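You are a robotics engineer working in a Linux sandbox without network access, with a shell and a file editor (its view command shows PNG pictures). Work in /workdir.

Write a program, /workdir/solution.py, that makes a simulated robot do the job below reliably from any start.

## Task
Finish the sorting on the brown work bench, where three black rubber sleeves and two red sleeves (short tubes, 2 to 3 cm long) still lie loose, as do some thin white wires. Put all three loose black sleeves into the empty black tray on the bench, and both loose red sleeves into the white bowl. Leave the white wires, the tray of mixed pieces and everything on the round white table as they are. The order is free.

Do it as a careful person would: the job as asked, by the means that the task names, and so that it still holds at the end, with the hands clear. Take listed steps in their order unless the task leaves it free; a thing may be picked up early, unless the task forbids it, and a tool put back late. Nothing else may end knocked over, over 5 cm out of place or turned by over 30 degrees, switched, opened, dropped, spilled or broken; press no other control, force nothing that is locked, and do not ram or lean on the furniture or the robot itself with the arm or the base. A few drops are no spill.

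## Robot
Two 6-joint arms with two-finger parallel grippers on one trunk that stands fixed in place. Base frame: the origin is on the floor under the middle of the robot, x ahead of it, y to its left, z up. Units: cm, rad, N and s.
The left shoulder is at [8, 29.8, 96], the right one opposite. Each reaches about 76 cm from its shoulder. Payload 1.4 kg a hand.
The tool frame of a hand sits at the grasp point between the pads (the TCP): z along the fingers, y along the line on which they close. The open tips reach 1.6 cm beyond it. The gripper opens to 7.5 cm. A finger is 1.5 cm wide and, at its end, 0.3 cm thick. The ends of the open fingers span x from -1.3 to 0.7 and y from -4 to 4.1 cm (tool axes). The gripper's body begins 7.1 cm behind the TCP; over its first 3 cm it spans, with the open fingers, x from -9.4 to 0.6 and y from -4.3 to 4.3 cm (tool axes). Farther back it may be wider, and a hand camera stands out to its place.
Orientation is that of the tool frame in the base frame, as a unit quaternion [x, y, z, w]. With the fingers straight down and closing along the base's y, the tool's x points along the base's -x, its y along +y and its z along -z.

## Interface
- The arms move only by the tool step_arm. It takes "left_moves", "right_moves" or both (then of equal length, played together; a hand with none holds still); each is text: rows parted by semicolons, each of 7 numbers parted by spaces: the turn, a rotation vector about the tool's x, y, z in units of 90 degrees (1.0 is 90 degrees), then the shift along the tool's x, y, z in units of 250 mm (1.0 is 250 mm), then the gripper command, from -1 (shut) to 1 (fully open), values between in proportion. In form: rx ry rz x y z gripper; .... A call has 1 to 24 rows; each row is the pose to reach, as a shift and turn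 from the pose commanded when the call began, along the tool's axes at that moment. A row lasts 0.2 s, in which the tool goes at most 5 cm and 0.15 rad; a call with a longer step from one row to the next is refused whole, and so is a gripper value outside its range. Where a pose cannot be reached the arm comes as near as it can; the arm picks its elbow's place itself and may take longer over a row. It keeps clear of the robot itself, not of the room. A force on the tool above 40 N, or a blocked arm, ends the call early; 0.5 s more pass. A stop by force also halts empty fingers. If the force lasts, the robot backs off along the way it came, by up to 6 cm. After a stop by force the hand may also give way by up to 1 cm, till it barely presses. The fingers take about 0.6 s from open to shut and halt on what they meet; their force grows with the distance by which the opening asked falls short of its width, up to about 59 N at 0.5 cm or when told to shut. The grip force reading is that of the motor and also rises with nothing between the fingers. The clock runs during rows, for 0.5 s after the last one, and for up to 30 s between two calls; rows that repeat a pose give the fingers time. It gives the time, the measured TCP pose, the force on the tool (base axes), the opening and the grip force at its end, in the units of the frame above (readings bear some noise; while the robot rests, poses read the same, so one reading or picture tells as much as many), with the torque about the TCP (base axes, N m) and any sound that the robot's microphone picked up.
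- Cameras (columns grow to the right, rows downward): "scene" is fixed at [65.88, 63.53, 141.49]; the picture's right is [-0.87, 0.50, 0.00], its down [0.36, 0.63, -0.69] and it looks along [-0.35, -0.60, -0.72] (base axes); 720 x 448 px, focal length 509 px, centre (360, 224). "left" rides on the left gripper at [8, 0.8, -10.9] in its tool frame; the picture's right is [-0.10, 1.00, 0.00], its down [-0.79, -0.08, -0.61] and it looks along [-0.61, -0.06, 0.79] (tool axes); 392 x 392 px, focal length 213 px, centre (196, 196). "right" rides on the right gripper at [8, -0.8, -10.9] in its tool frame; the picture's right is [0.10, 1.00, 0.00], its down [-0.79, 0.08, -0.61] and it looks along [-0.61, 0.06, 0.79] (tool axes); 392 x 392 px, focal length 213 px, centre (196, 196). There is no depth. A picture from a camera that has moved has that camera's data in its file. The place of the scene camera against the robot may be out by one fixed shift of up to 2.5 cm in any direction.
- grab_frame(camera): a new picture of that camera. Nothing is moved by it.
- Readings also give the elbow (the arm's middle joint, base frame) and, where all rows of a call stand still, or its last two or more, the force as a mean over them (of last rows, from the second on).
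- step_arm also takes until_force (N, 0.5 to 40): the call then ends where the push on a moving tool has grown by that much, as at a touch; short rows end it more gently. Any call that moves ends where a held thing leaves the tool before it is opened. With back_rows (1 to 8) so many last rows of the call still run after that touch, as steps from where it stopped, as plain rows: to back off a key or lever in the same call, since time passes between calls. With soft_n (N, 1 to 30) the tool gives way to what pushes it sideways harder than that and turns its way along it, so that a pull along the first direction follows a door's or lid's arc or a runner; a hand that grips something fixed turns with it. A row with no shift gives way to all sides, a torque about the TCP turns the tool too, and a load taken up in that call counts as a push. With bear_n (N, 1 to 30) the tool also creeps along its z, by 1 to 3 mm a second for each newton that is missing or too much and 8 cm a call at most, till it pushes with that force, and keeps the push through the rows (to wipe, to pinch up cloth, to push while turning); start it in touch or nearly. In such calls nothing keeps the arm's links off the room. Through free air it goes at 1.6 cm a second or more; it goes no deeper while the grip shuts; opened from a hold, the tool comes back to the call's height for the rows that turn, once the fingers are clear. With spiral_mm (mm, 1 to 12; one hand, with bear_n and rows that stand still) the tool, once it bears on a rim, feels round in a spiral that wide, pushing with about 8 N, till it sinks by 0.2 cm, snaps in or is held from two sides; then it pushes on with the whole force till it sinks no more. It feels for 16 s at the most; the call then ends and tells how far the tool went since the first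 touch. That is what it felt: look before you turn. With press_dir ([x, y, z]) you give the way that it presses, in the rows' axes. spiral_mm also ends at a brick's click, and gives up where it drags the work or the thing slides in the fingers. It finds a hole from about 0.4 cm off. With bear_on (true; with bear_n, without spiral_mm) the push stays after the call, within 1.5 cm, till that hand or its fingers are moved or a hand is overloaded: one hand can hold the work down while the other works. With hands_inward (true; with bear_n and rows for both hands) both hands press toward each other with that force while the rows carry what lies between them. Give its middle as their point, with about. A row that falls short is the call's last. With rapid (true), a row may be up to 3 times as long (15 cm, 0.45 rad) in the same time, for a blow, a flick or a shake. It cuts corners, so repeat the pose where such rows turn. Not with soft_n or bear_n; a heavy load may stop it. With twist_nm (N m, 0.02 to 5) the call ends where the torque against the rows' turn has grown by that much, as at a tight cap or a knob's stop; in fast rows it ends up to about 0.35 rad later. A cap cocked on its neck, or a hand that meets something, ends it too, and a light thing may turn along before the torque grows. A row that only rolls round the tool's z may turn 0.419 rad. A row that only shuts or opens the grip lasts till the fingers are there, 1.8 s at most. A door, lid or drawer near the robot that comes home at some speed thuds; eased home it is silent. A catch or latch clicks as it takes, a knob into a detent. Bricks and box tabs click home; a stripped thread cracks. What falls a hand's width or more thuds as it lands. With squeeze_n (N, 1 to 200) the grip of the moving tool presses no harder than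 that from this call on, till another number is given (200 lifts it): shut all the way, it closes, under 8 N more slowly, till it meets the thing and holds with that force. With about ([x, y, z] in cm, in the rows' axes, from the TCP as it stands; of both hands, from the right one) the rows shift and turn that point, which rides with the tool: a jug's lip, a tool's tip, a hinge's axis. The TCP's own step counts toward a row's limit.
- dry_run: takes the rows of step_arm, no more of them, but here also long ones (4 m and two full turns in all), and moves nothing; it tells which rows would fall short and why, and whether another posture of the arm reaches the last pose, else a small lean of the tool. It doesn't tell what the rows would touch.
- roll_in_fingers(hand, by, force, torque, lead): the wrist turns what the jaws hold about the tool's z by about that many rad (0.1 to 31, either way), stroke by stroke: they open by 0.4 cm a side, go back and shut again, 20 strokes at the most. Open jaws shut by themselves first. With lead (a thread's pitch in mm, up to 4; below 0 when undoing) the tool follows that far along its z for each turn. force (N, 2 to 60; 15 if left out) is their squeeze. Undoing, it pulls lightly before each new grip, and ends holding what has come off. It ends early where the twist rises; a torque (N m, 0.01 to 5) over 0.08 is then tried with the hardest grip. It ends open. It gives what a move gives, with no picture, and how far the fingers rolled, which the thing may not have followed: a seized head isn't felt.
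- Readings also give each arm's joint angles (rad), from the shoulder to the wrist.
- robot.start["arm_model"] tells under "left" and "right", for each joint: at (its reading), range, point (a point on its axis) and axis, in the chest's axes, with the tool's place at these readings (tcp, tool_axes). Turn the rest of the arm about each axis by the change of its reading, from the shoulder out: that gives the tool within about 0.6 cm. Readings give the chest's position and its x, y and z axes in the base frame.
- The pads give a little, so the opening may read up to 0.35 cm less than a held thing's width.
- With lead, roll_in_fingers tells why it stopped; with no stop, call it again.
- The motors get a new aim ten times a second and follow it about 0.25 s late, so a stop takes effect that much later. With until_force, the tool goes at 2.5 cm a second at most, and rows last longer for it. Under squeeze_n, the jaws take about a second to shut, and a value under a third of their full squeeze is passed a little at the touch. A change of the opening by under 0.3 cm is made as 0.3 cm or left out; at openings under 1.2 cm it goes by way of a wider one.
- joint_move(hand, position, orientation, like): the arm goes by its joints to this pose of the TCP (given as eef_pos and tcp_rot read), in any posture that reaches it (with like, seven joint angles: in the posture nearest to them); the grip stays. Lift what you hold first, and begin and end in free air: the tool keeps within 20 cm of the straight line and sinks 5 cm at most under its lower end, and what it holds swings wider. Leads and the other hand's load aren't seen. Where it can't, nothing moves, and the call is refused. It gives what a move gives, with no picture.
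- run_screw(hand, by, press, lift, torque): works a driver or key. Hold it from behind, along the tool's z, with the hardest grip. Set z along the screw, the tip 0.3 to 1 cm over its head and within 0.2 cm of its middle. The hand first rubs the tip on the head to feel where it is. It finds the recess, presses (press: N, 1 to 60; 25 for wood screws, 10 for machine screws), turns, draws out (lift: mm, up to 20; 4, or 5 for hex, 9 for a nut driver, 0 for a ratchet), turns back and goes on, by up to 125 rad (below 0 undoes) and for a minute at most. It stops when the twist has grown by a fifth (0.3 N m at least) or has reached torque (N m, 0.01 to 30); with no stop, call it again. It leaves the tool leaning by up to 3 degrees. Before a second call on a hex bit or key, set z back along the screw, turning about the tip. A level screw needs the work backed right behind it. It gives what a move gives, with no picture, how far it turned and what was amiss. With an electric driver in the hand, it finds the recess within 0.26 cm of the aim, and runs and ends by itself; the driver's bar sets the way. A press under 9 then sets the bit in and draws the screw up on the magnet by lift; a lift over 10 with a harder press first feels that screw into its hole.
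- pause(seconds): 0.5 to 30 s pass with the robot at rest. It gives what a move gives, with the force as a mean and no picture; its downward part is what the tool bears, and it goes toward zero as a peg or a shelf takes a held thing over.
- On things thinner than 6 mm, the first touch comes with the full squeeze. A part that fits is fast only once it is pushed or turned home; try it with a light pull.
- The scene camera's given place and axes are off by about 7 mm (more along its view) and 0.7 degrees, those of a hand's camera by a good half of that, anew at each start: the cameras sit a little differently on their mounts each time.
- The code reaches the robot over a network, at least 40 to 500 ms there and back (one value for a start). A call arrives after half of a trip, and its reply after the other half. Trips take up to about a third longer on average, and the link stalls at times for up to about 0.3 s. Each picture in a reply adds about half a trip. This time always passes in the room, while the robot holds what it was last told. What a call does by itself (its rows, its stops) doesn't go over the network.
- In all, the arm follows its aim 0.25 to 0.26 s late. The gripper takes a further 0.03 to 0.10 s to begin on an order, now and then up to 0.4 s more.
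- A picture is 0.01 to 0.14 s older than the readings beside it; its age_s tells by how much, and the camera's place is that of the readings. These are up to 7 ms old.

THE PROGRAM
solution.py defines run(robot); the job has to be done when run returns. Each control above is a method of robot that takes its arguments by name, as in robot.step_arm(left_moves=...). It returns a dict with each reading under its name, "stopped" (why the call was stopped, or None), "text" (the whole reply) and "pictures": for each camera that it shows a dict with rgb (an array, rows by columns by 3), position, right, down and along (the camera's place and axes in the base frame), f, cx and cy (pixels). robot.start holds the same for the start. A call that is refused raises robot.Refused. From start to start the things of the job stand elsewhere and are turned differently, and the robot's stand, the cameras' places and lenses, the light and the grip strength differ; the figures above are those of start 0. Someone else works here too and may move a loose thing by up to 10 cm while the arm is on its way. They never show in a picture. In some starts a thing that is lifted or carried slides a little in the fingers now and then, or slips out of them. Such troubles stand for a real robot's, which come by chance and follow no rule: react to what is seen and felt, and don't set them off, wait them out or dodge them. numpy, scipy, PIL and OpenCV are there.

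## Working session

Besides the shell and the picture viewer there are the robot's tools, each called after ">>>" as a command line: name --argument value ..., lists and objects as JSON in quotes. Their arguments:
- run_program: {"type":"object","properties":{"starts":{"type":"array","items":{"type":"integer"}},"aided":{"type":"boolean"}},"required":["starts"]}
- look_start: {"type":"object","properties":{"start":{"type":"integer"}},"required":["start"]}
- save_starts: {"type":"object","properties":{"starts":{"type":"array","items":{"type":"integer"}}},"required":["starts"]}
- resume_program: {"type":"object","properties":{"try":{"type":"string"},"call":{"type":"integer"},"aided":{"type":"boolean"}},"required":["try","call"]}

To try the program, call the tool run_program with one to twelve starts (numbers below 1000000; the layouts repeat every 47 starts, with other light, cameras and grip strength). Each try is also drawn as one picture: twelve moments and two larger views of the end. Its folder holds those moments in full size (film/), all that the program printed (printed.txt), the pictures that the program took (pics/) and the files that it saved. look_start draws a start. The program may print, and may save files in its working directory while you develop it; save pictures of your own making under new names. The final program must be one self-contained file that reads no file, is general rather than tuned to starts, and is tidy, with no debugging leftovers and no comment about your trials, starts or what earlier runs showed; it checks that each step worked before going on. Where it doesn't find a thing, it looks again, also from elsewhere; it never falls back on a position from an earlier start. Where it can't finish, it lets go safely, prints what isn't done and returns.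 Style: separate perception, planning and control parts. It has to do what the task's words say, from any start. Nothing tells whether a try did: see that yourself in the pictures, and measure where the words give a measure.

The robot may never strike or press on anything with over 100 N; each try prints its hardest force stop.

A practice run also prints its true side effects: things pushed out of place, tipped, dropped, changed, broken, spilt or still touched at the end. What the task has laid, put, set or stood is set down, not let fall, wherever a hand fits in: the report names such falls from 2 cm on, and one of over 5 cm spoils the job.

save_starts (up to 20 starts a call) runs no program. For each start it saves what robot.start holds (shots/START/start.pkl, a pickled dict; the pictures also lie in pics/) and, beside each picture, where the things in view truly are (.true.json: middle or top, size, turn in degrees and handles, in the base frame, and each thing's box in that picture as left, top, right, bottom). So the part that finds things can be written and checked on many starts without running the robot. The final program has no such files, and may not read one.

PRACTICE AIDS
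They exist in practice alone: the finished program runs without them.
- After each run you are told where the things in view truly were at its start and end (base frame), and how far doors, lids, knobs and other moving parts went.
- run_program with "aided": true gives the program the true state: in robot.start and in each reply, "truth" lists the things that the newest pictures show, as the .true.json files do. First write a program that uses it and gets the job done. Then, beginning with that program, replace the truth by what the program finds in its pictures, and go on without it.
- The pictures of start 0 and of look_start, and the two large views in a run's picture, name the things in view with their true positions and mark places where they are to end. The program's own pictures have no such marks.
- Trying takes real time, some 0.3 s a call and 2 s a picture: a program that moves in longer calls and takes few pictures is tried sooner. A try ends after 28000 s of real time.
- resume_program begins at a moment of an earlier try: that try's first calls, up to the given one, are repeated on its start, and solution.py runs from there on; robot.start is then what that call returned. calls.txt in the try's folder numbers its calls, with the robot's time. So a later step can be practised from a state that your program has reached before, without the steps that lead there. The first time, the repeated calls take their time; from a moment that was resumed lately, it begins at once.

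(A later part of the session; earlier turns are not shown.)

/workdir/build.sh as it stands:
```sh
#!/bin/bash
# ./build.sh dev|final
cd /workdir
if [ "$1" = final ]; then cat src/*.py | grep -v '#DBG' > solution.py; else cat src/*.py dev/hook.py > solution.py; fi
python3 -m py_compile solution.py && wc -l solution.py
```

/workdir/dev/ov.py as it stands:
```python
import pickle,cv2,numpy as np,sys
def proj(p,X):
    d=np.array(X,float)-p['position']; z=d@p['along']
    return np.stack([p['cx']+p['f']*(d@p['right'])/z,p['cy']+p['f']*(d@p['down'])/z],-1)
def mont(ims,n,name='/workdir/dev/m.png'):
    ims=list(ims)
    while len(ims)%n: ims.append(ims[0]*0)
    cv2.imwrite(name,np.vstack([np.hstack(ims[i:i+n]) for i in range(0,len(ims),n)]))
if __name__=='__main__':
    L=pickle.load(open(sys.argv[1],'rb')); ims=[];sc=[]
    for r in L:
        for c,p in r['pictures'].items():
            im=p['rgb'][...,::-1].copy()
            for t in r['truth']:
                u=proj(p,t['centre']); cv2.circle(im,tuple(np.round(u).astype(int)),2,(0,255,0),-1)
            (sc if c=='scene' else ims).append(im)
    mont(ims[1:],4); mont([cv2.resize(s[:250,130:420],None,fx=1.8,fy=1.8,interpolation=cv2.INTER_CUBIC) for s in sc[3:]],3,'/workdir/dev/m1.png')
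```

```bash
cd /workdir && cat src/e_task.py dev/hook.py
```

```text
# ---------------------------------------------------------------------------------------------
# The job
# ---------------------------------------------------------------------------------------------

class Sorter:
    MAX_MOVES, MAX_SEARCHES = 20, 8
    LOOKING_GRIP = 2.8

    def __init__(self, robot):
        self.robot = robot
        self.arms = {side: Arm(robot, side) for side in SIDES}
        self.world = WorldModel(robot.start, self.arms)
        self.planner = Planner(self.world)
        self.parked = set()
        self.load = None
        self.sorted = {kind: [] for kind in JOB}
        self.cells = at_height(grid(range(30, 82, 3), range(-48, 49, 3)), BENCH_Z)
        self.unseen = np.ones(len(self.cells))

    # Moving about

    def pose(self, side):
        return self.world.tool_pose(side, self.arms[side].posture)

    def rise(self, side):
        position, axes = self.pose(side)
        if position[2] + lowest(axes, self.planner.hand) < TRAVEL_Z - 1.5:
            self.arms[side].follow(self.planner.shaft(side, position, axes), pace=0.5)

    def travel(self, side, goal):
        for other in SIDES:
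            if other != side:
                self.park(other)
        self.parked.discard(side)
        self.fly(side, goal)

    def fly(self, side, goal):
        self.rise(side)
        self.arms[side].follow(self.planner.route(side, self.arms[side].command, goal))

    def park(self, side):
        if side not in self.parked:
            self.fly(side, self.planner.parking(side))
            self.arms[side].anchor()
            self.parked.add(side)

    # Looking

    def look(self, source):
        if source in self.arms:
            self.arms[source].settle()
        rgb = self.robot.grab_frame(camera=source)["pictures"][source]["rgb"]
        hands = {side: (arm.posture, arm.opening) for side, arm in self.arms.items()}
        picture, seen = self.world.observe(source, rgb, hands)
        self.unseen[picture.shows(self.cells)] *= 0.4 if source == "scene" else 0.15
        print(' ', N(), 'look', source, ' '.join(f"{t.kind[:2]}{xy.round(1)}" + '*' * (t.seen == 1) for t, xy in seen.items())) #DBG
        return seen

    def explore(self, side, eagerness):
        """Look with a hand from a new place, at what has been seen least or only once."""
        doubtful = [sleeve.point for sleeve in self.world.present(*JOB) if sleeve.seen == 1]
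        worth = np.concatenate([self.unseen / self.unseen.sum(), np.full(len(doubtful), 0.15)])
        goal = self.planner.viewpoint(side, self.arms[side].posture,
                                      np.vstack([self.cells, *doubtful]), eagerness * worth)
        self.travel(side, goal)
        self.unseen[self.planner.in_view(side, goal, self.cells)] *= 0.6
        return self.look(side)

    def survey(self):
        for side, arm in self.arms.items():
            arm.grip = self.LOOKING_GRIP
            self.park(side)
        self.look("scene")
        for side in SIDES:
            for _ in range(4):
                self.explore(side, 3)

    def search(self):
        for side in sorted(SIDES, key=self.parked.__contains__):
            self.explore(side, 15)
            self.explore(side, 15)
        self.look("scene")

    def suspect(self, xy):
        """A sleeve has gone missing near a place."""
        self.unseen = 0.01 + np.exp(-(norm(self.cells[:, :2] - xy) / 13) ** 2)

    # Moving one sleeve

    def choose(self):
        """The easiest next move: an arm, a sleeve, and whether it only passes the sleeve on."""
        options, planner = [], self.planner
        for kind, (name, _) in JOB.items():
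            sleeves = [sleeve for sleeve in self.world.present(kind) if sleeve.seen > 1]
            if not sleeves or not self.world.vessel(name):
                continue
            load, costs = Load(kind, sleeve_points(kind, PINCH, np.array([1, 0, 0]))), {}
            for side in SIDES:
                release = self.plan_release(side, load)
                costs[side] = release.cost if release else np.inf
            relay = min(costs.values()) + 4
            for sleeve, (side, arm) in itertools.product(sleeves, self.arms.items()):
                grasp = planner.grasp(side, sleeve, sleeve.xy, arm.posture)
                if grasp and relay < np.inf:
                    cost = grasp.cost + min(costs[side], relay) + (side in self.parked)
                    options.append((cost + 3 * sleeve.tries + 6 / sleeve.seen, side, sleeve, costs[side] > relay))
                    print('    option', sleeve.kind, sleeve.xy, side, round(grasp.cost, 1), round(costs[side], 1)) #DBG
        return min(options, key=lambda option: option[0])[1:] if options else None

    def plan_release(self, side, load):
        vessel = self.world.vessel(JOB[load.kind][0])
        return self.planner.into_vessel(side, load, vessel, self.sorted[load.kind],
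                                        self.arms[side].posture)

    def close_in(self, side, sleeve):
        """Go to just over a sleeve, looking and planning anew until the hand is lined up."""
        arm, xy, looked = self.arms[side], sleeve.xy, False
        for _ in range(7):
            grasp = self.planner.grasp(side, sleeve, xy, arm.posture)
            if not grasp:
                raise Setback("no way to grasp the sleeve")
            position, axes = self.pose(side)
            offset = grasp.hover - position
            over = looked and np.abs(axes - grasp.axes).max() < 0.3 and norm(offset[:2]) < 2.5
            print('   grasp', side, xy, 'cost %.1f' % grasp.cost, 'z', grasp.axes[:, 2], 'y', grasp.axes[:, 1], round(grasp.opening, 1), TRUE(sleeve.kind, xy, sleeve.yaw)) #DBG
            if over and norm(offset) < 2:
                return sleeve, xy, grasp
            arm.grip = grasp.opening
            if over:
                arm.follow([*self.planner.shaft(side, grasp.hover, grasp.axes)[::-1],
                            self.world.posture_for(side, grasp.hover, grasp.axes)], pace=0.5)
            else:
                self.travel(side, self.planner.raised(side, grasp.hover, grasp.axes))
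            seen = [(thing, place) for thing, place in self.look(side).items()
                    if thing.kind == sleeve.kind and norm(place - xy) < 2.5]
            if not seen:
                sleeve.present = False
                raise Setback("the sleeve is not where it was")
            (sleeve, xy), looked = min(seen, key=lambda item: norm(item[1] - xy)), True
        raise Setback("the hand did not line up with the sleeve")

    def pick(self, side, sleeve):
        arm, world = self.arms[side], self.world
        sleeve.tries += 1
        sleeve, xy, grasp = self.close_in(side, sleeve)
        arm.grip = grasp.opening
        arm.follow([world.posture_for(side, grasp.position + 1.7 * UP, grasp.axes)], pace=0.4)
        touched = arm.feel_down(world.posture_for(side, grasp.position, grasp.axes), 1.2)
        position, axes = self.pose(side)
        fingers = hand_points(grasp.opening)
        tip = fingers[(fingers @ axes[2]).argmin()]
        print('   touch', side, touched, 'tip height %.2f' % (position[2] + axes[2] @ tip - BENCH_Z), 'off', (position + axes @ PINCH)[:2] - xy, 'r %.0f' % norm((position - arm.kinematics.base)[:2])) #DBG
        if position[2] + axes[2] @ tip > sleeve.ground + 1.3:
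            raise Setback("the hand met something over the sleeve")
        if touched:
            world.note_touch(side, arm.posture, tip, sleeve.ground)
        self.load = self.planner.load(sleeve, xy, grasp)
        arm.set_grip(0)
        print('  ', N(), 'grip', arm.opening, arm.reading[side + '_finger_force'], HELD(self, side)) #DBG
        if not arm.holding:
            raise Setback("the fingers shut on nothing")
        sleeve.present = False
        self.rise(side)
        print('  ', N(), 'lifted', arm.opening, HELD(self, side), self.load.points.mean(0)) #DBG
        self.check_grip(side)

    def check_grip(self, side):
        if not self.arms[side].holding:
            raise Setback("the sleeve slipped out")

    def confirm_vessel(self, side, name):
        """See the vessel afresh: from here, by the scene camera, or else from higher up."""
        for source in (side, "scene"):
            if any(thing.kind == name for thing in self.look(source)):
                return True
        position, axes = self.pose(side)
        self.travel(side, self.planner.raised(side, position - 8 * axes[:, 2], axes, TRAVEL_Z + 10))
        return any(thing.kind == name for thing in self.look(side))

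    def deliver(self, side):
        kind, confirmed = self.load.kind, False
        name = JOB[kind][0]
        for _ in range(5):
            release = self.plan_release(side, self.load)
            if not release:
                raise Setback(f"the {name} is out of reach")
            vessel = self.world.vessel(name)
            planned_for = vessel.xy
            print('   release', release.position, 'cost %.1f' % release.cost, 'z', release.axes[:, 2], 'x', release.axes[:, 0], TRUE(vessel.kind, vessel.xy, vessel.yaw)) #DBG
            self.travel(side, self.planner.raised(side, release.position, release.axes))
            self.check_grip(side)
            if confirmed:
                self.set_down(side, release)
                self.sorted[kind].append(vessel.in_plan(release.position + release.axes @ PINCH))
                return
            confirmed = (self.confirm_vessel(side, name)
                         and norm(self.world.vessel(name).xy - planned_for) < 1.5)
        raise Setback(f"the {name} was not found again")

    def lay_aside(self, side):
        release = self.planner.onto_bench(side, self.load, self.arms[side].posture)
        if not release:
            raise Setback("no free place on the bench")
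        self.travel(side, self.planner.raised(side, release.position, release.axes))
        self.set_down(side, release)
        self.suspect(release.position[:2])

    def set_down(self, side, release):
        arm = self.arms[side]
        arm.follow(self.planner.shaft(side, release.position, release.axes)[::-1], pace=0.4)
        touched = arm.feel_down(self.world.posture_for(side, release.position, release.axes), 0.0)
        print('  ', N(), 'down', touched, self.pose(side)[0] - release.position, HELD(self, side)) #DBG
        self.check_grip(side)
        if self.pose(side)[0][2] > release.position[2] + 1.7:
            raise Setback("the hand met something on its way down")
        arm.set_grip(release.opening)
        print('  ', N(), 'open', HELD(self, side)) #DBG
        self.load = None

    def move(self, side, sleeve, relay):
        print(N(), 'PICK', sleeve.kind, sleeve.xy, side, relay) #DBG
        try:
            self.pick(side, sleeve)
            if relay:
                self.lay_aside(side)
            else:
                self.deliver(side)
            self.rise(side)
            self.look(side)
        except Setback as setback:
            print(f"Setback with a {sleeve.kind} sleeve: {setback}")
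            self.recover(side)

    def recover(self, side):
        """Get the hand empty and clear, and look for whatever has moved."""
        arm = self.arms[side]
        self.suspect(self.pose(side)[0][:2])
        arm.settle()
        if not arm.holding:
            arm.set_grip(max(arm.grip, 2.2))
        self.rise(side)
        arm.anchor()
        self.look(side)
        if arm.holding:
            self.lay_aside(side)
        self.explore(side, 15)
        self.look("scene")

    # The whole job

    def missing(self):
        return {kind: count - len(self.sorted[kind]) for kind, (_, count) in JOB.items()
                if len(self.sorted[kind]) < count}

    def sort(self):
        self.survey()
        moves = searches = 0
        while self.missing() and moves < self.MAX_MOVES and searches < self.MAX_SEARCHES:
            choice = self.choose()
            if choice:
                moves += 1
                self.move(*choice)
            else:
                searches += 1
                self.search()
        for side in SIDES:
            self.park(side)
        self.look("scene")
        print('END', self.missing()) #DBG


def run(robot):
    Sorter(robot).sort()

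# ---- dev harness
import sys as _sys, pickle as _pickle, traceback as _tb, time as _time
_run=run
class _Rec:
    def __init__(s,robot):
        s._r=robot; s.start=robot.start; s.Refused=robot.Refused; s.log=[('start',{},robot.start)]
    def __getattr__(s,n):
        def f(**k):
            try: r=getattr(s._r,n)(**k)
            except s.Refused as e:
                s.log.append((n,k,str(e))); print('REFUSED',n,e); raise
            s.log.append((n,k,r)); return r
        return f
def run(robot):
    np.set_printoptions(precision=2,suppress=True,linewidth=200)
    rec=_Rec(robot); old=_sys.stdout; _sys.stdout=open('out.txt','w'); globals()['REC']=rec
    try: _run(rec)
    except Exception: _tb.print_exc(file=_sys.stdout); _tb.print_exc(file=old)
    finally:
        _sys.stdout.close(); _sys.stdout=old
        _pickle.dump(rec.log,open('log.pkl','wb'))
def N(): return '[%d t%.0f]'%(len(REC.log)-1,[r for _,_,r in REC.log if isinstance(r,dict) and 'clock' in r][-1]['clock'])
def _truth(): 
    r=REC.log[-1][2]; return r.get('truth',[]) if isinstance(r,dict) else []
def TRUE(kind,xy,yaw):
    T=[t for t in _truth() if kind in t['name']]
    if not T: return ''
    t=min(T,key=lambda t:norm(xy-t['centre'][:2])); m=90 if kind=='tray' else 180
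    return 'ERR %s yaw %.0f'%((xy-t['centre'][:2]).round(2),(np.degrees(yaw)-t['yaw']+m/2)%m-m/2)
def HELD(S,side):
    p,A=S.pose(side); T=[t for t in _truth() if 'sleeve' in t['name']]
    if not T: return ''
    t=min(T,key=lambda t:norm(p-t['centre'])); return 'TRUE at %s in tool %s'%(t['centre'],((t['centre']-p)@A).round(2))
```

```bash
cd /workdir && ./build.sh dev && ls runs | tail -5
```

```text
1400 solution.py
010_start17
010_start18
010_start19
011_start0
011_start13
```

>>> run_program --starts '[1,2,3,4,5,6]' --aided true

```text
start 1: the program ran to its end; ended at 276 s after 199 calls; force stops 0; side effects: none; picture: runs/012_start1/film.png
truly, at the start (base frame, cm): black sleeve middle [35.5, 10.0, 72.6], turned -55.0 degrees; spare tray middle [59.5, -0.1, 74.7], turned 3.0 degrees; black sleeve middle [42.7, -11.0, 72.6], turned 37.0 degrees; black sleeve middle [36.6, -20.3, 72.6], turned -123.0 degrees; red sleeve middle [53.0, 29.8, 72.4], turned -176.0 degrees; cereal bowl middle [67.5, 24.1, 75.4], turned -22.0 degrees; red sleeve middle [41.2, 36.1, 72.4], turned -45.0 degrees; white wire middle [39.0, 18.3, 72.1], turned 0.0 degrees; white wire middle [43.0, -17.2, 72.1], turned -30.0 degrees; white wire middle [53.0, -15.2, 72.1], turned -90.0 degrees
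truly, at the end (base frame, cm): black sleeve middle [60.1, -2.9, 73.0], turned -83.0 degrees; spare tray middle [59.5, -0.2, 74.7], turned 3.0 degrees; black sleeve middle [57.1, -1.3, 73.0], turned 13.0 degrees; black sleeve middle [60.1, 0.7, 73.0], turned -76.0 degrees; red sleeve middle [67.1, 24.0, 73.2], turned 175.0 degrees; cereal bowl middle [67.5, 24.1, 75.4], turned -22.0 degrees; red sleeve middle [69.5, 23.8, 73.2], turned -7.0 degrees; white wire middle [39.0, 18.3, 72.1], turned 0.0 degrees; white wire middle [43.0, -17.2, 72.1], turned -30.0 degrees; white wire middle [53.0, -15.2, 72.1], turned -90.0 degrees

start 2: the program ran to its end; ended at 333 s after 195 calls; force stops 0; side effects: none; picture: runs/012_start2/film.png
truly, at the start (base frame, cm): black sleeve middle [43.8, -18.0, 72.6], turned 23.0 degrees; spare tray middle [64.4, -18.9, 74.7], turned 115.0 degrees; black sleeve middle [35.9, -19.9, 72.6], turned 135.0 degrees; black sleeve middle [40.5, -38.4, 72.6], turned -62.0 degrees; red sleeve middle [43.1, 20.1, 72.4], turned 10.0 degrees; cereal bowl middle [63.1, 8.8, 75.4], turned 129.0 degrees; red sleeve middle [49.7, 10.3, 72.4], turned 159.0 degrees; white wire middle [42.2, 0.5, 72.1], turned 0.0 degrees; white wire middle [46.2, -35.0, 72.1], turned -30.0 degrees; white wire middle [56.2, -33.0, 72.1], turned -90.0 degrees
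truly, at the end (base frame, cm): black sleeve middle [62.0, -17.5, 73.0], turned 13.0 degrees; spare tray middle [64.4, -18.9, 74.7], turned 115.0 degrees; black sleeve middle [66.1, -16.8, 73.0], turned 91.0 degrees; black sleeve middle [64.7, -22.3, 73.0], turned -10.0 degrees; red sleeve middle [65.3, 8.4, 73.2], turned -1.0 degrees; cereal bowl middle [63.1, 8.8, 75.4], turned 129.0 degrees; red sleeve middle [62.7, 8.8, 73.2], turned 160.0 degrees; white wire middle [46.2, -35.0, 72.1], turned -30.0 degrees; white wire middle [56.2, -33.0, 72.1], turned -90.0 degrees

start 3: the program ran to its end; ended at 412 s after 211 calls; force stops 0; side effects: none; picture: runs/012_start3/film.png
truly, at the start (base frame, cm): black sleeve middle [43.5, -21.4, 72.6], turned -36.0 degrees; spare tray middle [64.3, -34.1, 74.7], turned -11.0 degrees; black sleeve middle [39.2, -30.5, 72.6], turned -80.0 degrees; black sleeve middle [44.2, -26.1, 72.6], turned -156.0 degrees; red sleeve middle [43.3, 10.7, 72.4], turned 128.0 degrees; cereal bowl middle [55.7, -9.5, 75.4], turned 171.0 degrees; red sleeve middle [44.7, -2.3, 72.4], turned 93.0 degrees; white wire middle [39.0, -11.2, 72.1], turned 0.0 degrees; white wire middle [43.0, -46.7, 72.1], turned -30.0 degrees
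truly, at the end (base frame, cm): black sleeve middle [60.8, -36.1, 73.0], turned -23.0 degrees; spare tray middle [64.0, -33.7, 74.7], turned -11.0 degrees; black sleeve middle [60.9, -32.3, 73.0], turned -104.0 degrees; black sleeve middle [63.5, -37.2, 73.0], turned -149.0 degrees; red sleeve middle [57.5, -10.5, 73.2], turned 117.0 degrees; cereal bowl middle [55.7, -9.5, 75.4], turned 171.0 degrees; red sleeve middle [55.1, -9.5, 73.2], turned 38.0 degrees; white wire middle [43.0, -46.7, 72.1], turned -30.0 degrees; white wire middle [39.0, -11.2, 72.1], turned 0.0 degrees

start 4: the program ran to its end; ended at 383 s after 225 calls; force stops 0; side effects: none; picture: runs/012_start4/film.png
truly, at the start (base frame, cm): black sleeve middle [42.5, -4.0, 72.6], turned -88.0 degrees; spare tray middle [69.3, -14.1, 74.7], turned 66.0 degrees; black sleeve middle [54.4, -7.3, 72.6], turned -6.0 degrees; black sleeve middle [37.9, -2.6, 72.6], turned 102.0 degrees; red sleeve middle [45.5, 25.9, 72.4], turned 66.0 degrees; cereal bowl middle [54.1, 10.6, 75.4], turned -1.0 degrees; red sleeve middle [39.7, 17.9, 72.4], turned 120.0 degrees; white wire middle [40.5, 10.5, 72.1], turned 0.0 degrees; white wire middle [44.5, -25.0, 72.1], turned -30.0 degrees
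truly, at the end (base frame, cm): black sleeve middle [71.7, -16.7, 73.0], turned -98.0 degrees; spare tray middle [69.2, -14.1, 74.7], turned 66.0 degrees; black sleeve middle [67.6, -12.5, 73.0], turned -22.0 degrees; black sleeve middle [66.8, -16.5, 73.0], turned 137.0 degrees; red sleeve middle [56.2, 9.6, 73.2], turned 17.0 degrees; cereal bowl middle [54.1, 10.6, 75.4], turned -1.0 degrees; red sleeve middle [53.8, 10.6, 73.2], turned 142.0 degrees; white wire middle [44.5, -25.0, 72.1], turned -30.0 degrees; white wire middle [40.5, 10.5, 72.1], turned 0.0 degrees; white wire middle [54.5, -23.0, 72.1], turned -90.0 degrees

start 5: the program ran to its end; ended at 948 s after 600 calls; force stops 0; side effects: black sleeve on the floor; picture: runs/012_start5/film.png
truly, at the start (base frame, cm): black sleeve middle [39.2, -14.3, 72.6], turned -33.0 degrees; spare tray middle [62.8, -29.7, 74.7], turned 89.0 degrees; black sleeve middle [32.7, -28.3, 72.6], turned 102.0 degrees; black sleeve middle [35.4, -38.2, 72.6], turned -135.0 degrees; red sleeve middle [33.5, 11.0, 72.4], turned 76.0 degrees; cereal bowl middle [61.3, -6.1, 75.4], turned -115.0 degrees; red sleeve middle [38.7, 4.3, 72.4], turned 143.0 degrees; white wire middle [39.0, -8.3, 72.1], turned 0.0 degrees; white wire middle [43.0, -43.8, 72.1], turned -30.0 degrees
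truly, at the end (base frame, cm): black sleeve middle [60.9, -26.3, 73.0], turned -38.0 degrees; spare tray middle [62.8, -29.7, 74.7], turned 89.0 degrees; black sleeve middle [60.6, -33.2, 73.0], turned -114.0 degrees; red sleeve middle [71.4, -4.9, 73.9], turned 24.0 degrees; cereal bowl middle [68.7, -5.8, 75.4], turned -115.0 degrees; white wire middle [43.0, -43.8, 72.1], turned -30.0 degrees; white wire middle [39.0, -8.3, 72.1], turned 0.0 degrees
truly, parts that move: spray bottle trigger turns from 0 (shut) to 20 (open) degrees: -0 at the start, -0 to -0 on the way, -0 at the end

start 6: the program ran to its end; ended at 315 s after 199 calls; force stops 0; side effects: none; picture: runs/012_start6/film.png
truly, at the start (base frame, cm): black sleeve middle [35.2, -4.3, 72.6], turned -1.0 degrees; spare tray middle [63.0, -0.5, 74.7], turned 103.0 degrees; black sleeve middle [41.8, 2.4, 72.6], turned 143.0 degrees; black sleeve middle [36.9, -12.7, 72.6], turned 177.0 degrees; red sleeve middle [39.8, 38.8, 72.4], turned -16.0 degrees; cereal bowl middle [59.8, 22.0, 75.4], turned -154.0 degrees; red sleeve middle [40.4, 19.5, 72.4], turned -76.0 degrees; white wire middle [39.0, 16.7, 72.1], turned 0.0 degrees; white wire middle [43.0, -18.8, 72.1], turned -30.0 degrees; white wire middle [53.0, -16.8, 72.1], turned -90.0 degrees
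truly, at the end (base frame, cm): black sleeve middle [60.7, -0.5, 73.0], turned 11.0 degrees; spare tray middle [63.0, -0.5, 74.7], turned 103.0 degrees; black sleeve middle [67.3, -2.3, 73.0], turned 97.0 degrees; black sleeve middle [60.3, -3.8, 73.0], turned -173.0 degrees; red sleeve middle [61.8, 22.3, 73.2], turned -4.0 degrees; cereal bowl middle [59.8, 22.0, 75.4], turned -154.0 degrees; red sleeve middle [59.5, 21.9, 73.2], turned -63.0 degrees; white wire middle [39.0, 16.7, 72.1], turned 0.0 degrees; white wire middle [43.0, -18.8, 72.1], turned -30.0 degrees; white wire middle [53.0, -16.8, 72.1], turned -90.0 degrees
```

```bash
cd /workdir && grep -v "feel\|option" runs/012_start5/out.txt | cut -c1-230 | head -120
```

```text
  [5 t7] look scene bo[61.8 -3.6]* tr[ 63.5 -26.9]* bl[ 33.4 -25.4]* bl[ 36.3 -35.2]* bl[ 39.8 -11.5]* bl[60.4 52.7]* re[39.3  7.1]* re[34.  13.7]* wi[ 43.9 -40.7]* wi[39.6 -5.5]*
  [9 t16] look left wi[39.7 -8.5] bl[ 33.4 -28.5] bl[ 36.1 -38.4] bl[ 39.9 -14.6] wi[ 43.8 -43.8] re[34.2 10.6] re[39.3  4.1] wi[ 53.8 -42.2]*
  [12 t22] look left wi[38.8 -8.1] re[38.4  4.5] bl[ 38.9 -14.2] re[33.1 10.9] bl[82.2 48. ]* wi[78.6 26. ]*
  [15 t29] look left bo[60.5 -6.3] tr[ 62.4 -29.9] wi[38.7 -8.5] bl[ 38.9 -14.6] re[33.2 10.8]
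  [18 t34] look left bl[ 38.9 -14.5] re[38.3  4.2] re[33.1 10.9] bl[ 35.  -38.8] wi[ 42.6 -44.4] wi[ 52.5 -42.3]
  [23 t44] look right wi[ 53.1 -41.6] bl[ 39.3 -14.1] re[38.7  4.6] re[33.4 10.9] wi[39.1 -8.1] bl[ 32.8 -28.1] bl[ 35.5 -38.1] tr[ 62.4 -29.3]
  [26 t50] look right bo[60.6 -5.5] bl[ 39.2 -14. ] wi[38.9 -8. ] re[38.5  4.5] wi[80.3 25.4] wi[81.5 17.2]*
  [29 t55] look right bl[ 32.9 -28.2] bl[ 39.2 -14.1] tr[ 62.5 -29.2] wi[39.  -8.1] bo[61.2 -6.1]
  [33 t64] look right re[38.5  4.4] re[33.4 11. ] bo[61.2 -6.1]
[33 t64] PICK black [ 39.14 -14.12] right False
   grasp right [ 39.14 -14.12] cost 0.8 z [-0.12  0.08 -0.99] y [0.55 0.84 0.  ] 2.9 ERR [-0.06  0.18] yaw -0
  [36 t73] look right bl[ 32.7 -28.3] bl[ 39.1 -14.3] wi[38.9 -8.3] re[38.6  4.2]
   grasp right [ 39.12 -14.26] cost 0.1 z [-0.12  0.07 -0.99] y [0.53 0.85 0.  ] 2.9 ERR [-0.08  0.04] yaw 1
  [39 t77] look right bl[ 32.7 -28.2] bl[ 39.2 -14.2] wi[38.9 -8.3]
   grasp right [ 39.17 -14.25] cost 0.1 z [-0.12  0.07 -0.99] y [0.53 0.85 0.  ] 2.9 ERR [-0.03  0.05] yaw 1
   touch right True tip height 0.08 off [-0.03  0.01] r 37
   [49 t91] grip 0.7 29.6 TRUE at [39.0, -14.6, 72.6] in tool [-0.22 -0.25  1.15]
   [50 t93] lifted 0.7 TRUE at [38.8, -14.7, 81.2] in tool [-0.22 -0.07  1.28] [-0.14  0.    1.12]
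   release [ 59.48 -26.43  74.48] cost 0.4 z [ 0.26  0.02 -0.97] x [-0.78  0.59 -0.2 ] ERR [-0.26  0.47] yaw 0
  [53 t97] look right tr[ 62.8 -29.7]
   release [ 60.5  -25.66  74.48] cost 0.2 z [ 0.26  0.02 -0.97] x [-0.79  0.58 -0.2 ] ERR [-0.23  0.32] yaw -1
   [60 t107] down False [-0.05 -0.02 -0.16] TRUE at [60.9, -25.9, 73.5] in tool [-0.32 -0.07  0.91]
   [61 t108] open TRUE at [60.9, -26.3, 73.0] in tool [-0.42 -0.52  1.35]
  [65 t113] look right tr[ 62.6 -29.4]
[65 t113] PICK red [38.5   4.32] right False
   grasp right [38.5   4.32] cost 0.3 z [ 0.  0. -1.] y [0.31 0.95 0.  ] 2.5 ERR [-0.2   0.02] yaw 19
  [68 t120] look right re[33.1 11.1] re[38.4  4.4] wi[38.9 -8.2]
   grasp right [38.39  4.37] cost 0.2 z [ 0.  0. -1.] y [0.62 0.78 0.  ] 2.5 ERR [-0.31  0.07] yaw -1
  [71 t124] look right re[38.6  4.4] re[33.4 11.1]
   grasp right [38.56  4.36] cost 0.1 z [ 0.  0. -1.] y [0.54 0.84 0.  ] 2.5 ERR [-0.14  0.06] yaw 5
  [74 t128] look right re[38.6  4.4] wi[38.9 -8.3] re[33.3 11. ]
   grasp right [38.57  4.38] cost 0.1 z [ 0.  0. -1.] y [0.61 0.79 0.  ] 2.5 ERR [-0.13  0.08] yaw -1
   touch right True tip height 0.21 off [0.05 0.08] r 47
   [84 t141] grip 0.7 10.8 TRUE at [38.6, 4.0, 72.5] in tool [-0.43 -0.01  1.2 ]
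   [85 t144] lifted 0.7 TRUE at [38.4, 3.8, 80.9] in tool [-0.45  0.04  1.32] [-0.15  0.    1.23]
   release [60.2  -5.91 74.78] cost 0.8 z [ 0.48 -0.07 -0.88] x [-0.82  0.32 -0.47] ERR [-7.79 -0.25] yaw -73
  [88 t147] look right bo[67.7 -5.9]*
   release [67.71 -6.13 74.75] cost 2.1 z [ 0.66  0.26 -0.71] x [-0.66 -0.26 -0.71] ERR [-0.97 -0.07] yaw -59
  [91 t152] look right 
  [92 t152] look scene bl[ 32.7 -28.2] re[33.3 11. ] bl[ 35.4 -37.9] tr[ 62.7 -29.6] bo[68.4 -5.6]* bl[61.2 48.6]* wi[ 43.1 -43.6]*
   release [68.22 -6.17 74.75] cost 1.9 z [ 0.66  0.25 -0.71] x [-0.66 -0.25 -0.71] ERR [-0.47  0.02] yaw -68
   [99 t162] down False [-0.07  0.02 -0.15] TRUE at [69.2, -5.7, 74.6] in tool [-0.8   0.05  0.81]
   [100 t165] open TRUE at [69.9, -5.5, 73.2] in tool [-0.25 -0.15  2.33]
  [104 t169] look right 
[104 t169] PICK black [ 32.7  -28.23] right False
   grasp right [ 32.7  -28.23] cost 0.7 z [ 0.  0. -1.] y [0.96 0.29 0.  ] 2.9 ERR [-0.    0.07] yaw 5
  [107 t179] look right bl[ 32.7 -28.3]
   grasp right [ 32.69 -28.28] cost 0.2 z [ 0.  0. -1.] y [0.97 0.22 0.  ] 2.9 ERR [-0.01  0.02] yaw 1
  [110 t183] look right bl[ 32.7 -28.2] bl[ 35.5 -38. ]
   grasp right [ 32.74 -28.17] cost 0.1 z [ 0.  0. -1.] y [0.97 0.23 0.  ] 2.9 ERR [0.04 0.13] yaw 1
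   touch right True tip height -0.01 off [ 0.03 -0.03] r 27
   [120 t200] grip 2.22 14.3 TRUE at [32.7, -28.3, 72.6] in tool [-0.27 -0.33  0.99]
   [121 t202] lifted 0.0 TRUE at [32.7, -28.3, 72.6] in tool [-0.39  0.02 10.14] [-0.15  0.    1.03]
Setback with a black sleeve: the sleeve slipped out
  [126 t207] look right bl[ 32.7 -28.1]*
  [129 t212] look right bl[ 32.6 -28.2] bl[ 35.4 -38.1] wi[ 52.8 -41.3] wi[38.7 -8.2] wi[ 42.9 -43.4]
  [130 t212] look scene wi[ 43.1 -43.6] re[33.3 10.9] bl[ 35.4 -38.1] bl[ 32.6 -28.3] wi[38.8 -8.3] tr[ 62.8 -29.6] bo[68.4 -5.7]* bl[59.6 49.8]*
[130 t212] PICK black [ 35.43 -38.07] right False
   grasp right [ 35.43 -38.07] cost 0.5 z [ 0.  0. -1.] y [-0.68  0.73  0.  ] 2.9 ERR [0.03 0.13] yaw -2
  [133 t223] look right wi[ 52.9 -41.8] bl[ 32.7 -28.3] bl[ 35.4 -38.3] wi[ 43.1 -43.8] bl[26.4 -7.8]*
   grasp right [ 35.43 -38.25] cost 0.1 z [ 0.  0. -1.] y [-0.72  0.69  0.  ] 2.9 ERR [ 0.03 -0.05] yaw 1
  [136 t227] look right wi[ 53.  -41.7] bl[ 32.6 -28.3] bl[ 35.5 -38.2] wi[ 43.1 -43.8] bl[ 27.6 -14.5]* bl[27.5 -3.6]*
   grasp right [ 35.46 -38.21] cost 0.1 z [ 0.  0. -1.] y [-0.7   0.71  0.  ] 2.9 ERR [ 0.06 -0.01] yaw -0
   touch right True tip height 0.04 off [ 0.1  -0.03] r 31
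   [146 t241] grip 0.78 19.8 TRUE at [35.2, -37.9, 72.6] in tool [-0.16  0.16  1.04]
   [147 t244] lifted 0.65 TRUE at [34.9, -37.9, 81.4] in tool [-0.11  0.04  1.08] [-0.15  0.    1.03]
   release [ 61.31 -33.22  74.32] cost 0.5 z [ 0.26 -0.01 -0.97] x [-0.38 -0.92 -0.09] ERR [-0.14  0.17] yaw -1
  [150 t247] look right tr[ 62.6 -29.4]
   release [ 60.51 -33.18  74.23] cost 0.1 z [ 0.17 -0.01 -0.98] x [-0.39 -0.92 -0.06] ERR [-0.16  0.2 ] yaw -1
   [157 t257] down False [ 0.11  0.02 -0.13] TRUE at [60.9, -33.3, 73.5] in tool [ 0.06 -0.2   0.64]
   [158 t260] open TRUE at [60.6, -33.2, 73.0] in tool [0.03 0.21 1.09]
  [161 t263] look right tr[ 62.8 -29.6]
[161 t263] PICK black [ 32.67 -28.3 ] right False
   grasp right [ 32.67 -28.3 ] cost 0.6 z [ 0.  0. -1.] y [-0.97 -0.23  0.  ] 2.9 ERR [-0.03  0.  ] yaw 1
  [164 t273] look right 
Setback with a black sleeve: the sleeve is not where it was
  [169 t278] look right 
  [172 t285] look right wi[ 43.  -43.6] wi[ 52.7 -41.4] re[32.9 10.4] bl[ 32.5 -28.4]*
  [173 t285] look scene tr[ 62.8 -29.7] re[33.3 10.9] bl[ 32.6 -28.4]* wi[38.9 -8.3] wi[ 43.  -43.7] bo[68.4 -5.5]* bl[61.2 48.6]*
[173 t285] PICK red [33.31 10.91] right False
   grasp right [33.31 10.91] cost 0.5 z [ 0.04  0.13 -0.99] y [-0.97  0.25  0.  ] 2.5 ERR [-0.19 -0.09] yaw -1
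  [176 t296] look right re[33.3 11. ]
   grasp right [33.35 10.99] cost 0.1 z [ 0.04  0.13 -0.99] y [-0.96  0.3   0.  ] 2.5 ERR [-0.15 -0.01] yaw -3
  [180 t301] look right re[33.3 11. ]
   grasp right [33.28 11.03] cost 0.1 z [ 0.06  0.13 -0.99] y [-0.91  0.4   0.  ] 2.5 ERR [-0.22  0.03] yaw -10
   touch right True tip height 0.17 off [-0.   -0.06] r 49
   [190 t315] grip 0.65 37.1 TRUE at [33.3, 11.2, 72.4] in tool [-0.27 -0.13  1.42]
   [191 t317] lifted 0.65 TRUE at [33.0, 10.8, 80.8] in tool [-0.14 -0.11  1.46] [-0.13  0.    1.32]
   release [69.38 -4.75 74.69] cost 3.9 z [ 0.59  0.52 -0.62] x [-0.43 -0.45 -0.78] ERR [-0.38  0.09] yaw -68
  [194 t324] look right 
  [195 t324] look scene wi[ 43.  -43.7] tr[ 62.8 -29.6] bo[68.4 -5.6]* bl[59.6 49.9]*
   release [70.01 -5.18 74.95] cost 3.8 z [ 0.71  0.28 -0.64] x [-0.6  -0.23 -0.77] ERR [-0.37  0.12] yaw -65
   [202 t337] down False [-0.15 -0.03 -0.45] TRUE at [69.9, -5.5, 73.2] in tool [ 1.05 -0.28  0.78]
   [203 t340] open TRUE at [69.9, -5.5, 73.2] in tool [ 1.15 -0.18  0.8 ]
  [206 t343] look right 
  [210 t350] look right tr[ 62.9 -30. ] bo[68.5 -6.1]
  [213 t356] look right wi[ 52.9 -41.6] tr[ 62.4 -29.3] bo[67.8 -5.7]
  [218 t366] look left wi[79.9 25.5] bl[81.6 48.7] bl[64.6 47.8]* wi[91.1 18.8]*
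  [221 t373] look left tr[ 62.3 -29.1]
  [222 t373] look scene bo[68.4 -5.6] wi[ 43.1 -43.6] wi[38.8 -8.3] tr[ 62.7 -29.7] bl[ 32.6 -28.3]* bl[61.  48.7]*
  [225 t383] look left wi[79.9 25.4] mi[69.6 54.7]* wi[81.1 17.5]*
  [229 t391] look left wi[38.8 -8.2] wi[ 43.1 -43.9] wi[ 53.  -41.7] bl[ 32.6 -28.6]
  [235 t404] look right wi[ 52.9 -41.5] tr[ 62.4 -29.3] bo[67.8 -5.6]
  [238 t407] look right tr[ 62.4 -29. ] bo[67.8 -5.4]
  [239 t407] look scene bo[68.3 -5.6] wi[38.8 -8.2] wi[ 43.  -43.6] tr[ 62.7 -29.6]
[239 t407] PICK black [ 32.62 -28.39] right False
   grasp right [ 32.62 -28.39] cost 0.4 z [ 0.  0. -1.] y [0.99 0.13 0.  ] 2.9 ERR [-0.08 -0.09] yaw -4
  [242 t413] look right bl[ 32.7 -28.3]
   grasp right [ 32.71 -28.35] cost 0.2 z [ 0.  0. -1.] y [0.98 0.17 0.  ] 2.9 ERR [ 0.01 -0.05] yaw -2
  [245 t416] look right bl[ 32.7 -28.3]
   grasp right [ 32.72 -28.34] cost 0.1 z [ 0.  0. -1.] y [0.98 0.2  0.  ] 2.9 ERR [ 0.02 -0.04] yaw -0
   touch right True tip height 0.02 off [0.04 0.05] r 27
   [255 t433] grip 2.28 14.8 TRUE at [32.7, -28.3, 72.6] in tool [-0.13 -0.29  1.03]
   [256 t436] lifted 0.02 TRUE at [32.7, -28.3, 72.6] in tool [-0.24 -0.08 10.26] [-0.15  0.    1.03]
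Setback with a black sleeve: the sleeve slipped out
  [261 t440] look right bl[ 32.7 -28.2]*
  [264 t445] look right wi[ 43.2 -43.6] bl[ 32.7 -28.3] wi[38.8 -8.2] wi[ 53.1 -41.4]*
  [265 t445] look scene wi[ 43.1 -43.7] bl[ 32.7 -28.3] wi[38.8 -8.2] tr[ 62.7 -29.5] bo[68.4 -5.5]
[265 t445] PICK black [ 32.7  -28.27] right False
   grasp right [ 32.7  -28.27] cost 0.4 z [ 0.  0. -1.] y [0.97 0.25 0.  ] 2.9 ERR [-0.    0.03] yaw 3
```

View /workdir/runs/012_start5/film.png

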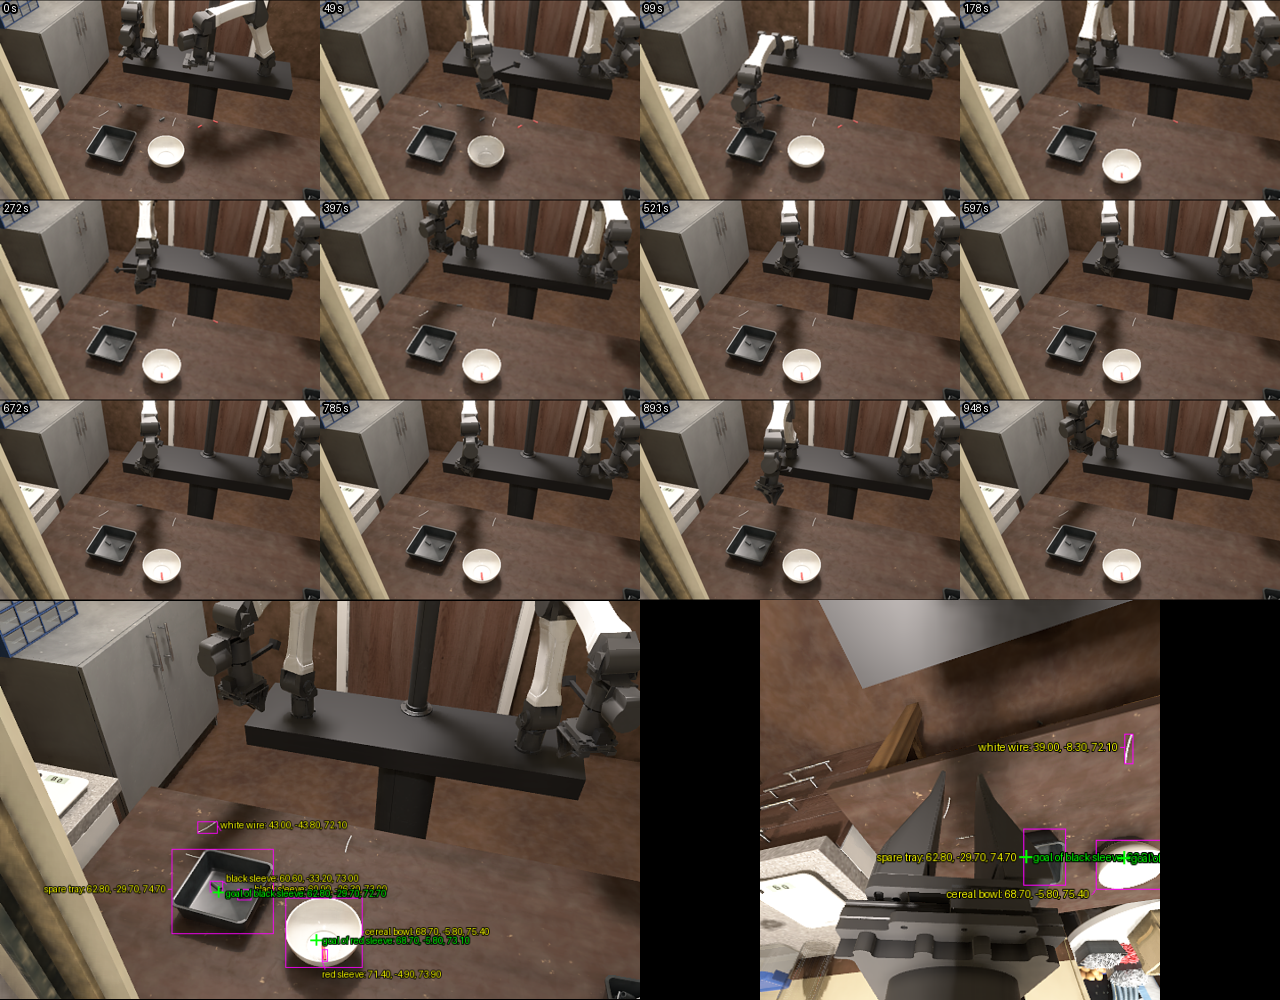

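```bash
cd /workdir && grep -v "feel\|option\|look\|grasp" runs/012_start5/out.txt | cut -c1-200 | sed -n 40,140p; grep -n -B12 "\[120 t200" runs/012_start5/out.txt | cut -c1-150; cat dev/show.py; python3 dev/show.py runs/012_start5 3 107 110 126 164 169 172
```

```text
   [203 t340] open TRUE at [69.9, -5.5, 73.2] in tool [ 1.15 -0.18  0.8 ]
[239 t407] PICK black [ 32.62 -28.39] right False
   touch right True tip height 0.02 off [0.04 0.05] r 27
   [255 t433] grip 2.28 14.8 TRUE at [32.7, -28.3, 72.6] in tool [-0.13 -0.29  1.03]
   [256 t436] lifted 0.02 TRUE at [32.7, -28.3, 72.6] in tool [-0.24 -0.08 10.26] [-0.15  0.    1.03]
Setback with a black sleeve: the sleeve slipped out
[265 t445] PICK black [ 32.7  -28.27] right False
   touch right True tip height 0.03 off [-0.06  0.06] r 27
   [281 t471] grip 2.17 11.6 TRUE at [32.7, -28.3, 72.6] in tool [-0.23 -0.27  1.  ]
   [282 t473] lifted 0.0 TRUE at [32.6, -28.3, 72.6] in tool [-0.32 -0.18 10.11] [-0.15  0.    1.03]
Setback with a black sleeve: the sleeve slipped out
[291 t483] PICK black [ 32.64 -28.3 ] right False
   touch right True tip height 0.02 off [ 0.06 -0.02] r 27
   [307 t508] grip 2.24 14.4 TRUE at [32.6, -28.3, 72.6] in tool [-0.07 -0.31  1.02]
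   [308 t511] lifted 0.0 TRUE at [32.6, -28.3, 72.6] in tool [-0.18 -0.03 10.02] [-0.15  0.    1.03]
Setback with a black sleeve: the sleeve slipped out
[317 t520] PICK black [ 32.64 -28.29] right False
   touch right True tip height -0.01 off [0.06 0.02] r 27
   [333 t546] grip 2.17 11.6 TRUE at [32.6, -28.3, 72.6] in tool [-0.12 -0.32  1.04]
   [334 t548] lifted 0.0 TRUE at [32.6, -28.3, 72.6] in tool [-0.32  0.04 10.07] [-0.15  0.    1.03]
Setback with a black sleeve: the sleeve slipped out
[344 t559] PICK black [ 32.63 -28.29] right False
   touch right True tip height -0.01 off [0.1  0.05] r 27
   [360 t585] grip 2.2 10.8 TRUE at [32.6, -28.3, 72.6] in tool [-0.15 -0.31  1.02]
   [361 t587] lifted 0.0 TRUE at [32.6, -28.3, 72.6] in tool [-0.3  -0.09 10.08] [-0.15  0.    1.03]
Setback with a black sleeve: the sleeve slipped out
[370 t596] PICK black [ 32.62 -28.28] right False
   touch right True tip height 0.02 off [ 0.09 -0.01] r 27
   [386 t622] grip 2.28 15.2 TRUE at [32.6, -28.3, 72.6] in tool [-0.07 -0.32  1.  ]
   [387 t624] lifted 0.0 TRUE at [32.6, -28.3, 72.6] in tool [-0.16 -0.17 10.13] [-0.15  0.    1.03]
Setback with a black sleeve: the sleeve slipped out
[396 t634] PICK black [ 32.6  -28.29] right False
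   touch right True tip height 0.03 off [0.02 0.06] r 27
   [412 t659] grip 2.15 11.0 TRUE at [32.6, -28.3, 72.6] in tool [-0.21 -0.35  1.02]
   [413 t662] lifted 0.0 TRUE at [32.6, -28.3, 72.6] in tool [-0.38 -0.02 10.11] [-0.15  0.    1.03]
Setback with a black sleeve: the sleeve slipped out
[422 t671] PICK black [ 32.61 -28.28] right False
   touch right True tip height 0.01 off [-0.01  0.05] r 27
   [438 t697] grip 2.13 8.6 TRUE at [32.6, -28.3, 72.6] in tool [-0.16 -0.28  1.03]
   [439 t700] lifted 0.0 TRUE at [32.6, -28.3, 72.6] in tool [-0.32  0.08 10.16] [-0.15  0.    1.03]
Setback with a black sleeve: the sleeve slipped out
[448 t709] PICK black [ 32.63 -28.29] right False
   touch right True tip height 0.00 off [0.03 0.05] r 27
   [464 t735] grip 2.2 13.5 TRUE at [32.6, -28.3, 72.6] in tool [-0.06 -0.31  1.01]
   [465 t738] lifted 0.0 TRUE at [32.6, -28.3, 72.6] in tool [-0.19 -0.07 10.09] [-0.15  0.    1.03]
Setback with a black sleeve: the sleeve slipped out
[474 t747] PICK black [ 32.62 -28.27] right False
   touch right True tip height 0.02 off [-0.05  0.07] r 27
   [490 t773] grip 2.03 13.9 TRUE at [32.6, -28.3, 72.6] in tool [-0.15 -0.23  1.02]
   [491 t775] lifted 0.0 TRUE at [60.9, -26.3, 73.0] in tool [-6.28 27.85  9.76] [-0.15  0.    1.03]
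Setback with a black sleeve: the sleeve slipped out
END {'black': 1}
92-  [107 t179] look right bl[ 32.7 -28.3]
93-   grasp right [ 32.69 -28.28] cost 0.2 z [ 0.  0. -1.] y [0.97 0.22 0.  ] 2.9 ERR [-0.01  0.02] yaw 1
94-  [110 t183] look right bl[ 32.7 -28.2] bl[ 35.5 -38. ]
95-   grasp right [ 32.74 -28.17] cost 0.1 z [ 0.  0. -1.] y [0.97 0.23 0.  ] 2.9 ERR [0.04 0.13] yaw 1
96-      feel [ 0.13 -0.04  1.15] 0.24 [0.0, -0.5, 1.1]
97-      feel [0.18 0.02 0.71] 0.26 [-1.0, -0.4, 2.2]
98-      feel [ 0.09 -0.06  0.44] 0.34 [0.3, 0.9, 1.2]
99-      feel [ 0.01 -0.04  0.06] 0.31 [-0.9, -0.2, 3.7]
100-      feel [ 0.01 -0.05  0.03] 0.63 [-0.9, -0.7, 8.0]
101-      feel [ 0.02 -0.03 -0.01] 0.94 [-3.5, -0.8, 12.6]
102-      feel [ 0.03  0.01 -0.02] 1.28 [-4.1, -1.4, 15.7]
103-   touch right True tip height -0.01 off [ 0.03 -0.03] r 27
104:   [120 t200] grip 2.22 14.3 TRUE at [32.7, -28.3, 72.6] in tool [-0.27 -0.33  0.99]
import sys; sys.path.insert(0,'dev')
from ov import *
L=pickle.load(open(f'runs/{sys.argv[1]}/log.pkl','rb')); ims=[]
sel=[int(a) for a in sys.argv[3:]]
for i,(n,k,r) in enumerate(L):
    if n=='grab_frame' and (i in sel or not sel and k['camera']!='scene'):
        im=cv2.resize(r['pictures'][k['camera']]['rgb'][...,::-1],(392,392)); cv2.putText(im,str(i),(5,385),0,.7,(0,255,255),2); ims.append(im)
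mont(ims,int(sys.argv[2]))Traceback (most recent call last):
  File "/workdir/dev/show.py", line 3, in <module>
    L=pickle.load(open(f'runs/{sys.argv[1]}/log.pkl','rb')); ims=[]
                  ~~~~^^^^^^^^^^^^^^^^^^^^^^^^^^^^^^^^^^^^
FileNotFoundError: [Errno 2] No such file or directory: 'runs/runs/012_start5/log.pkl'
```

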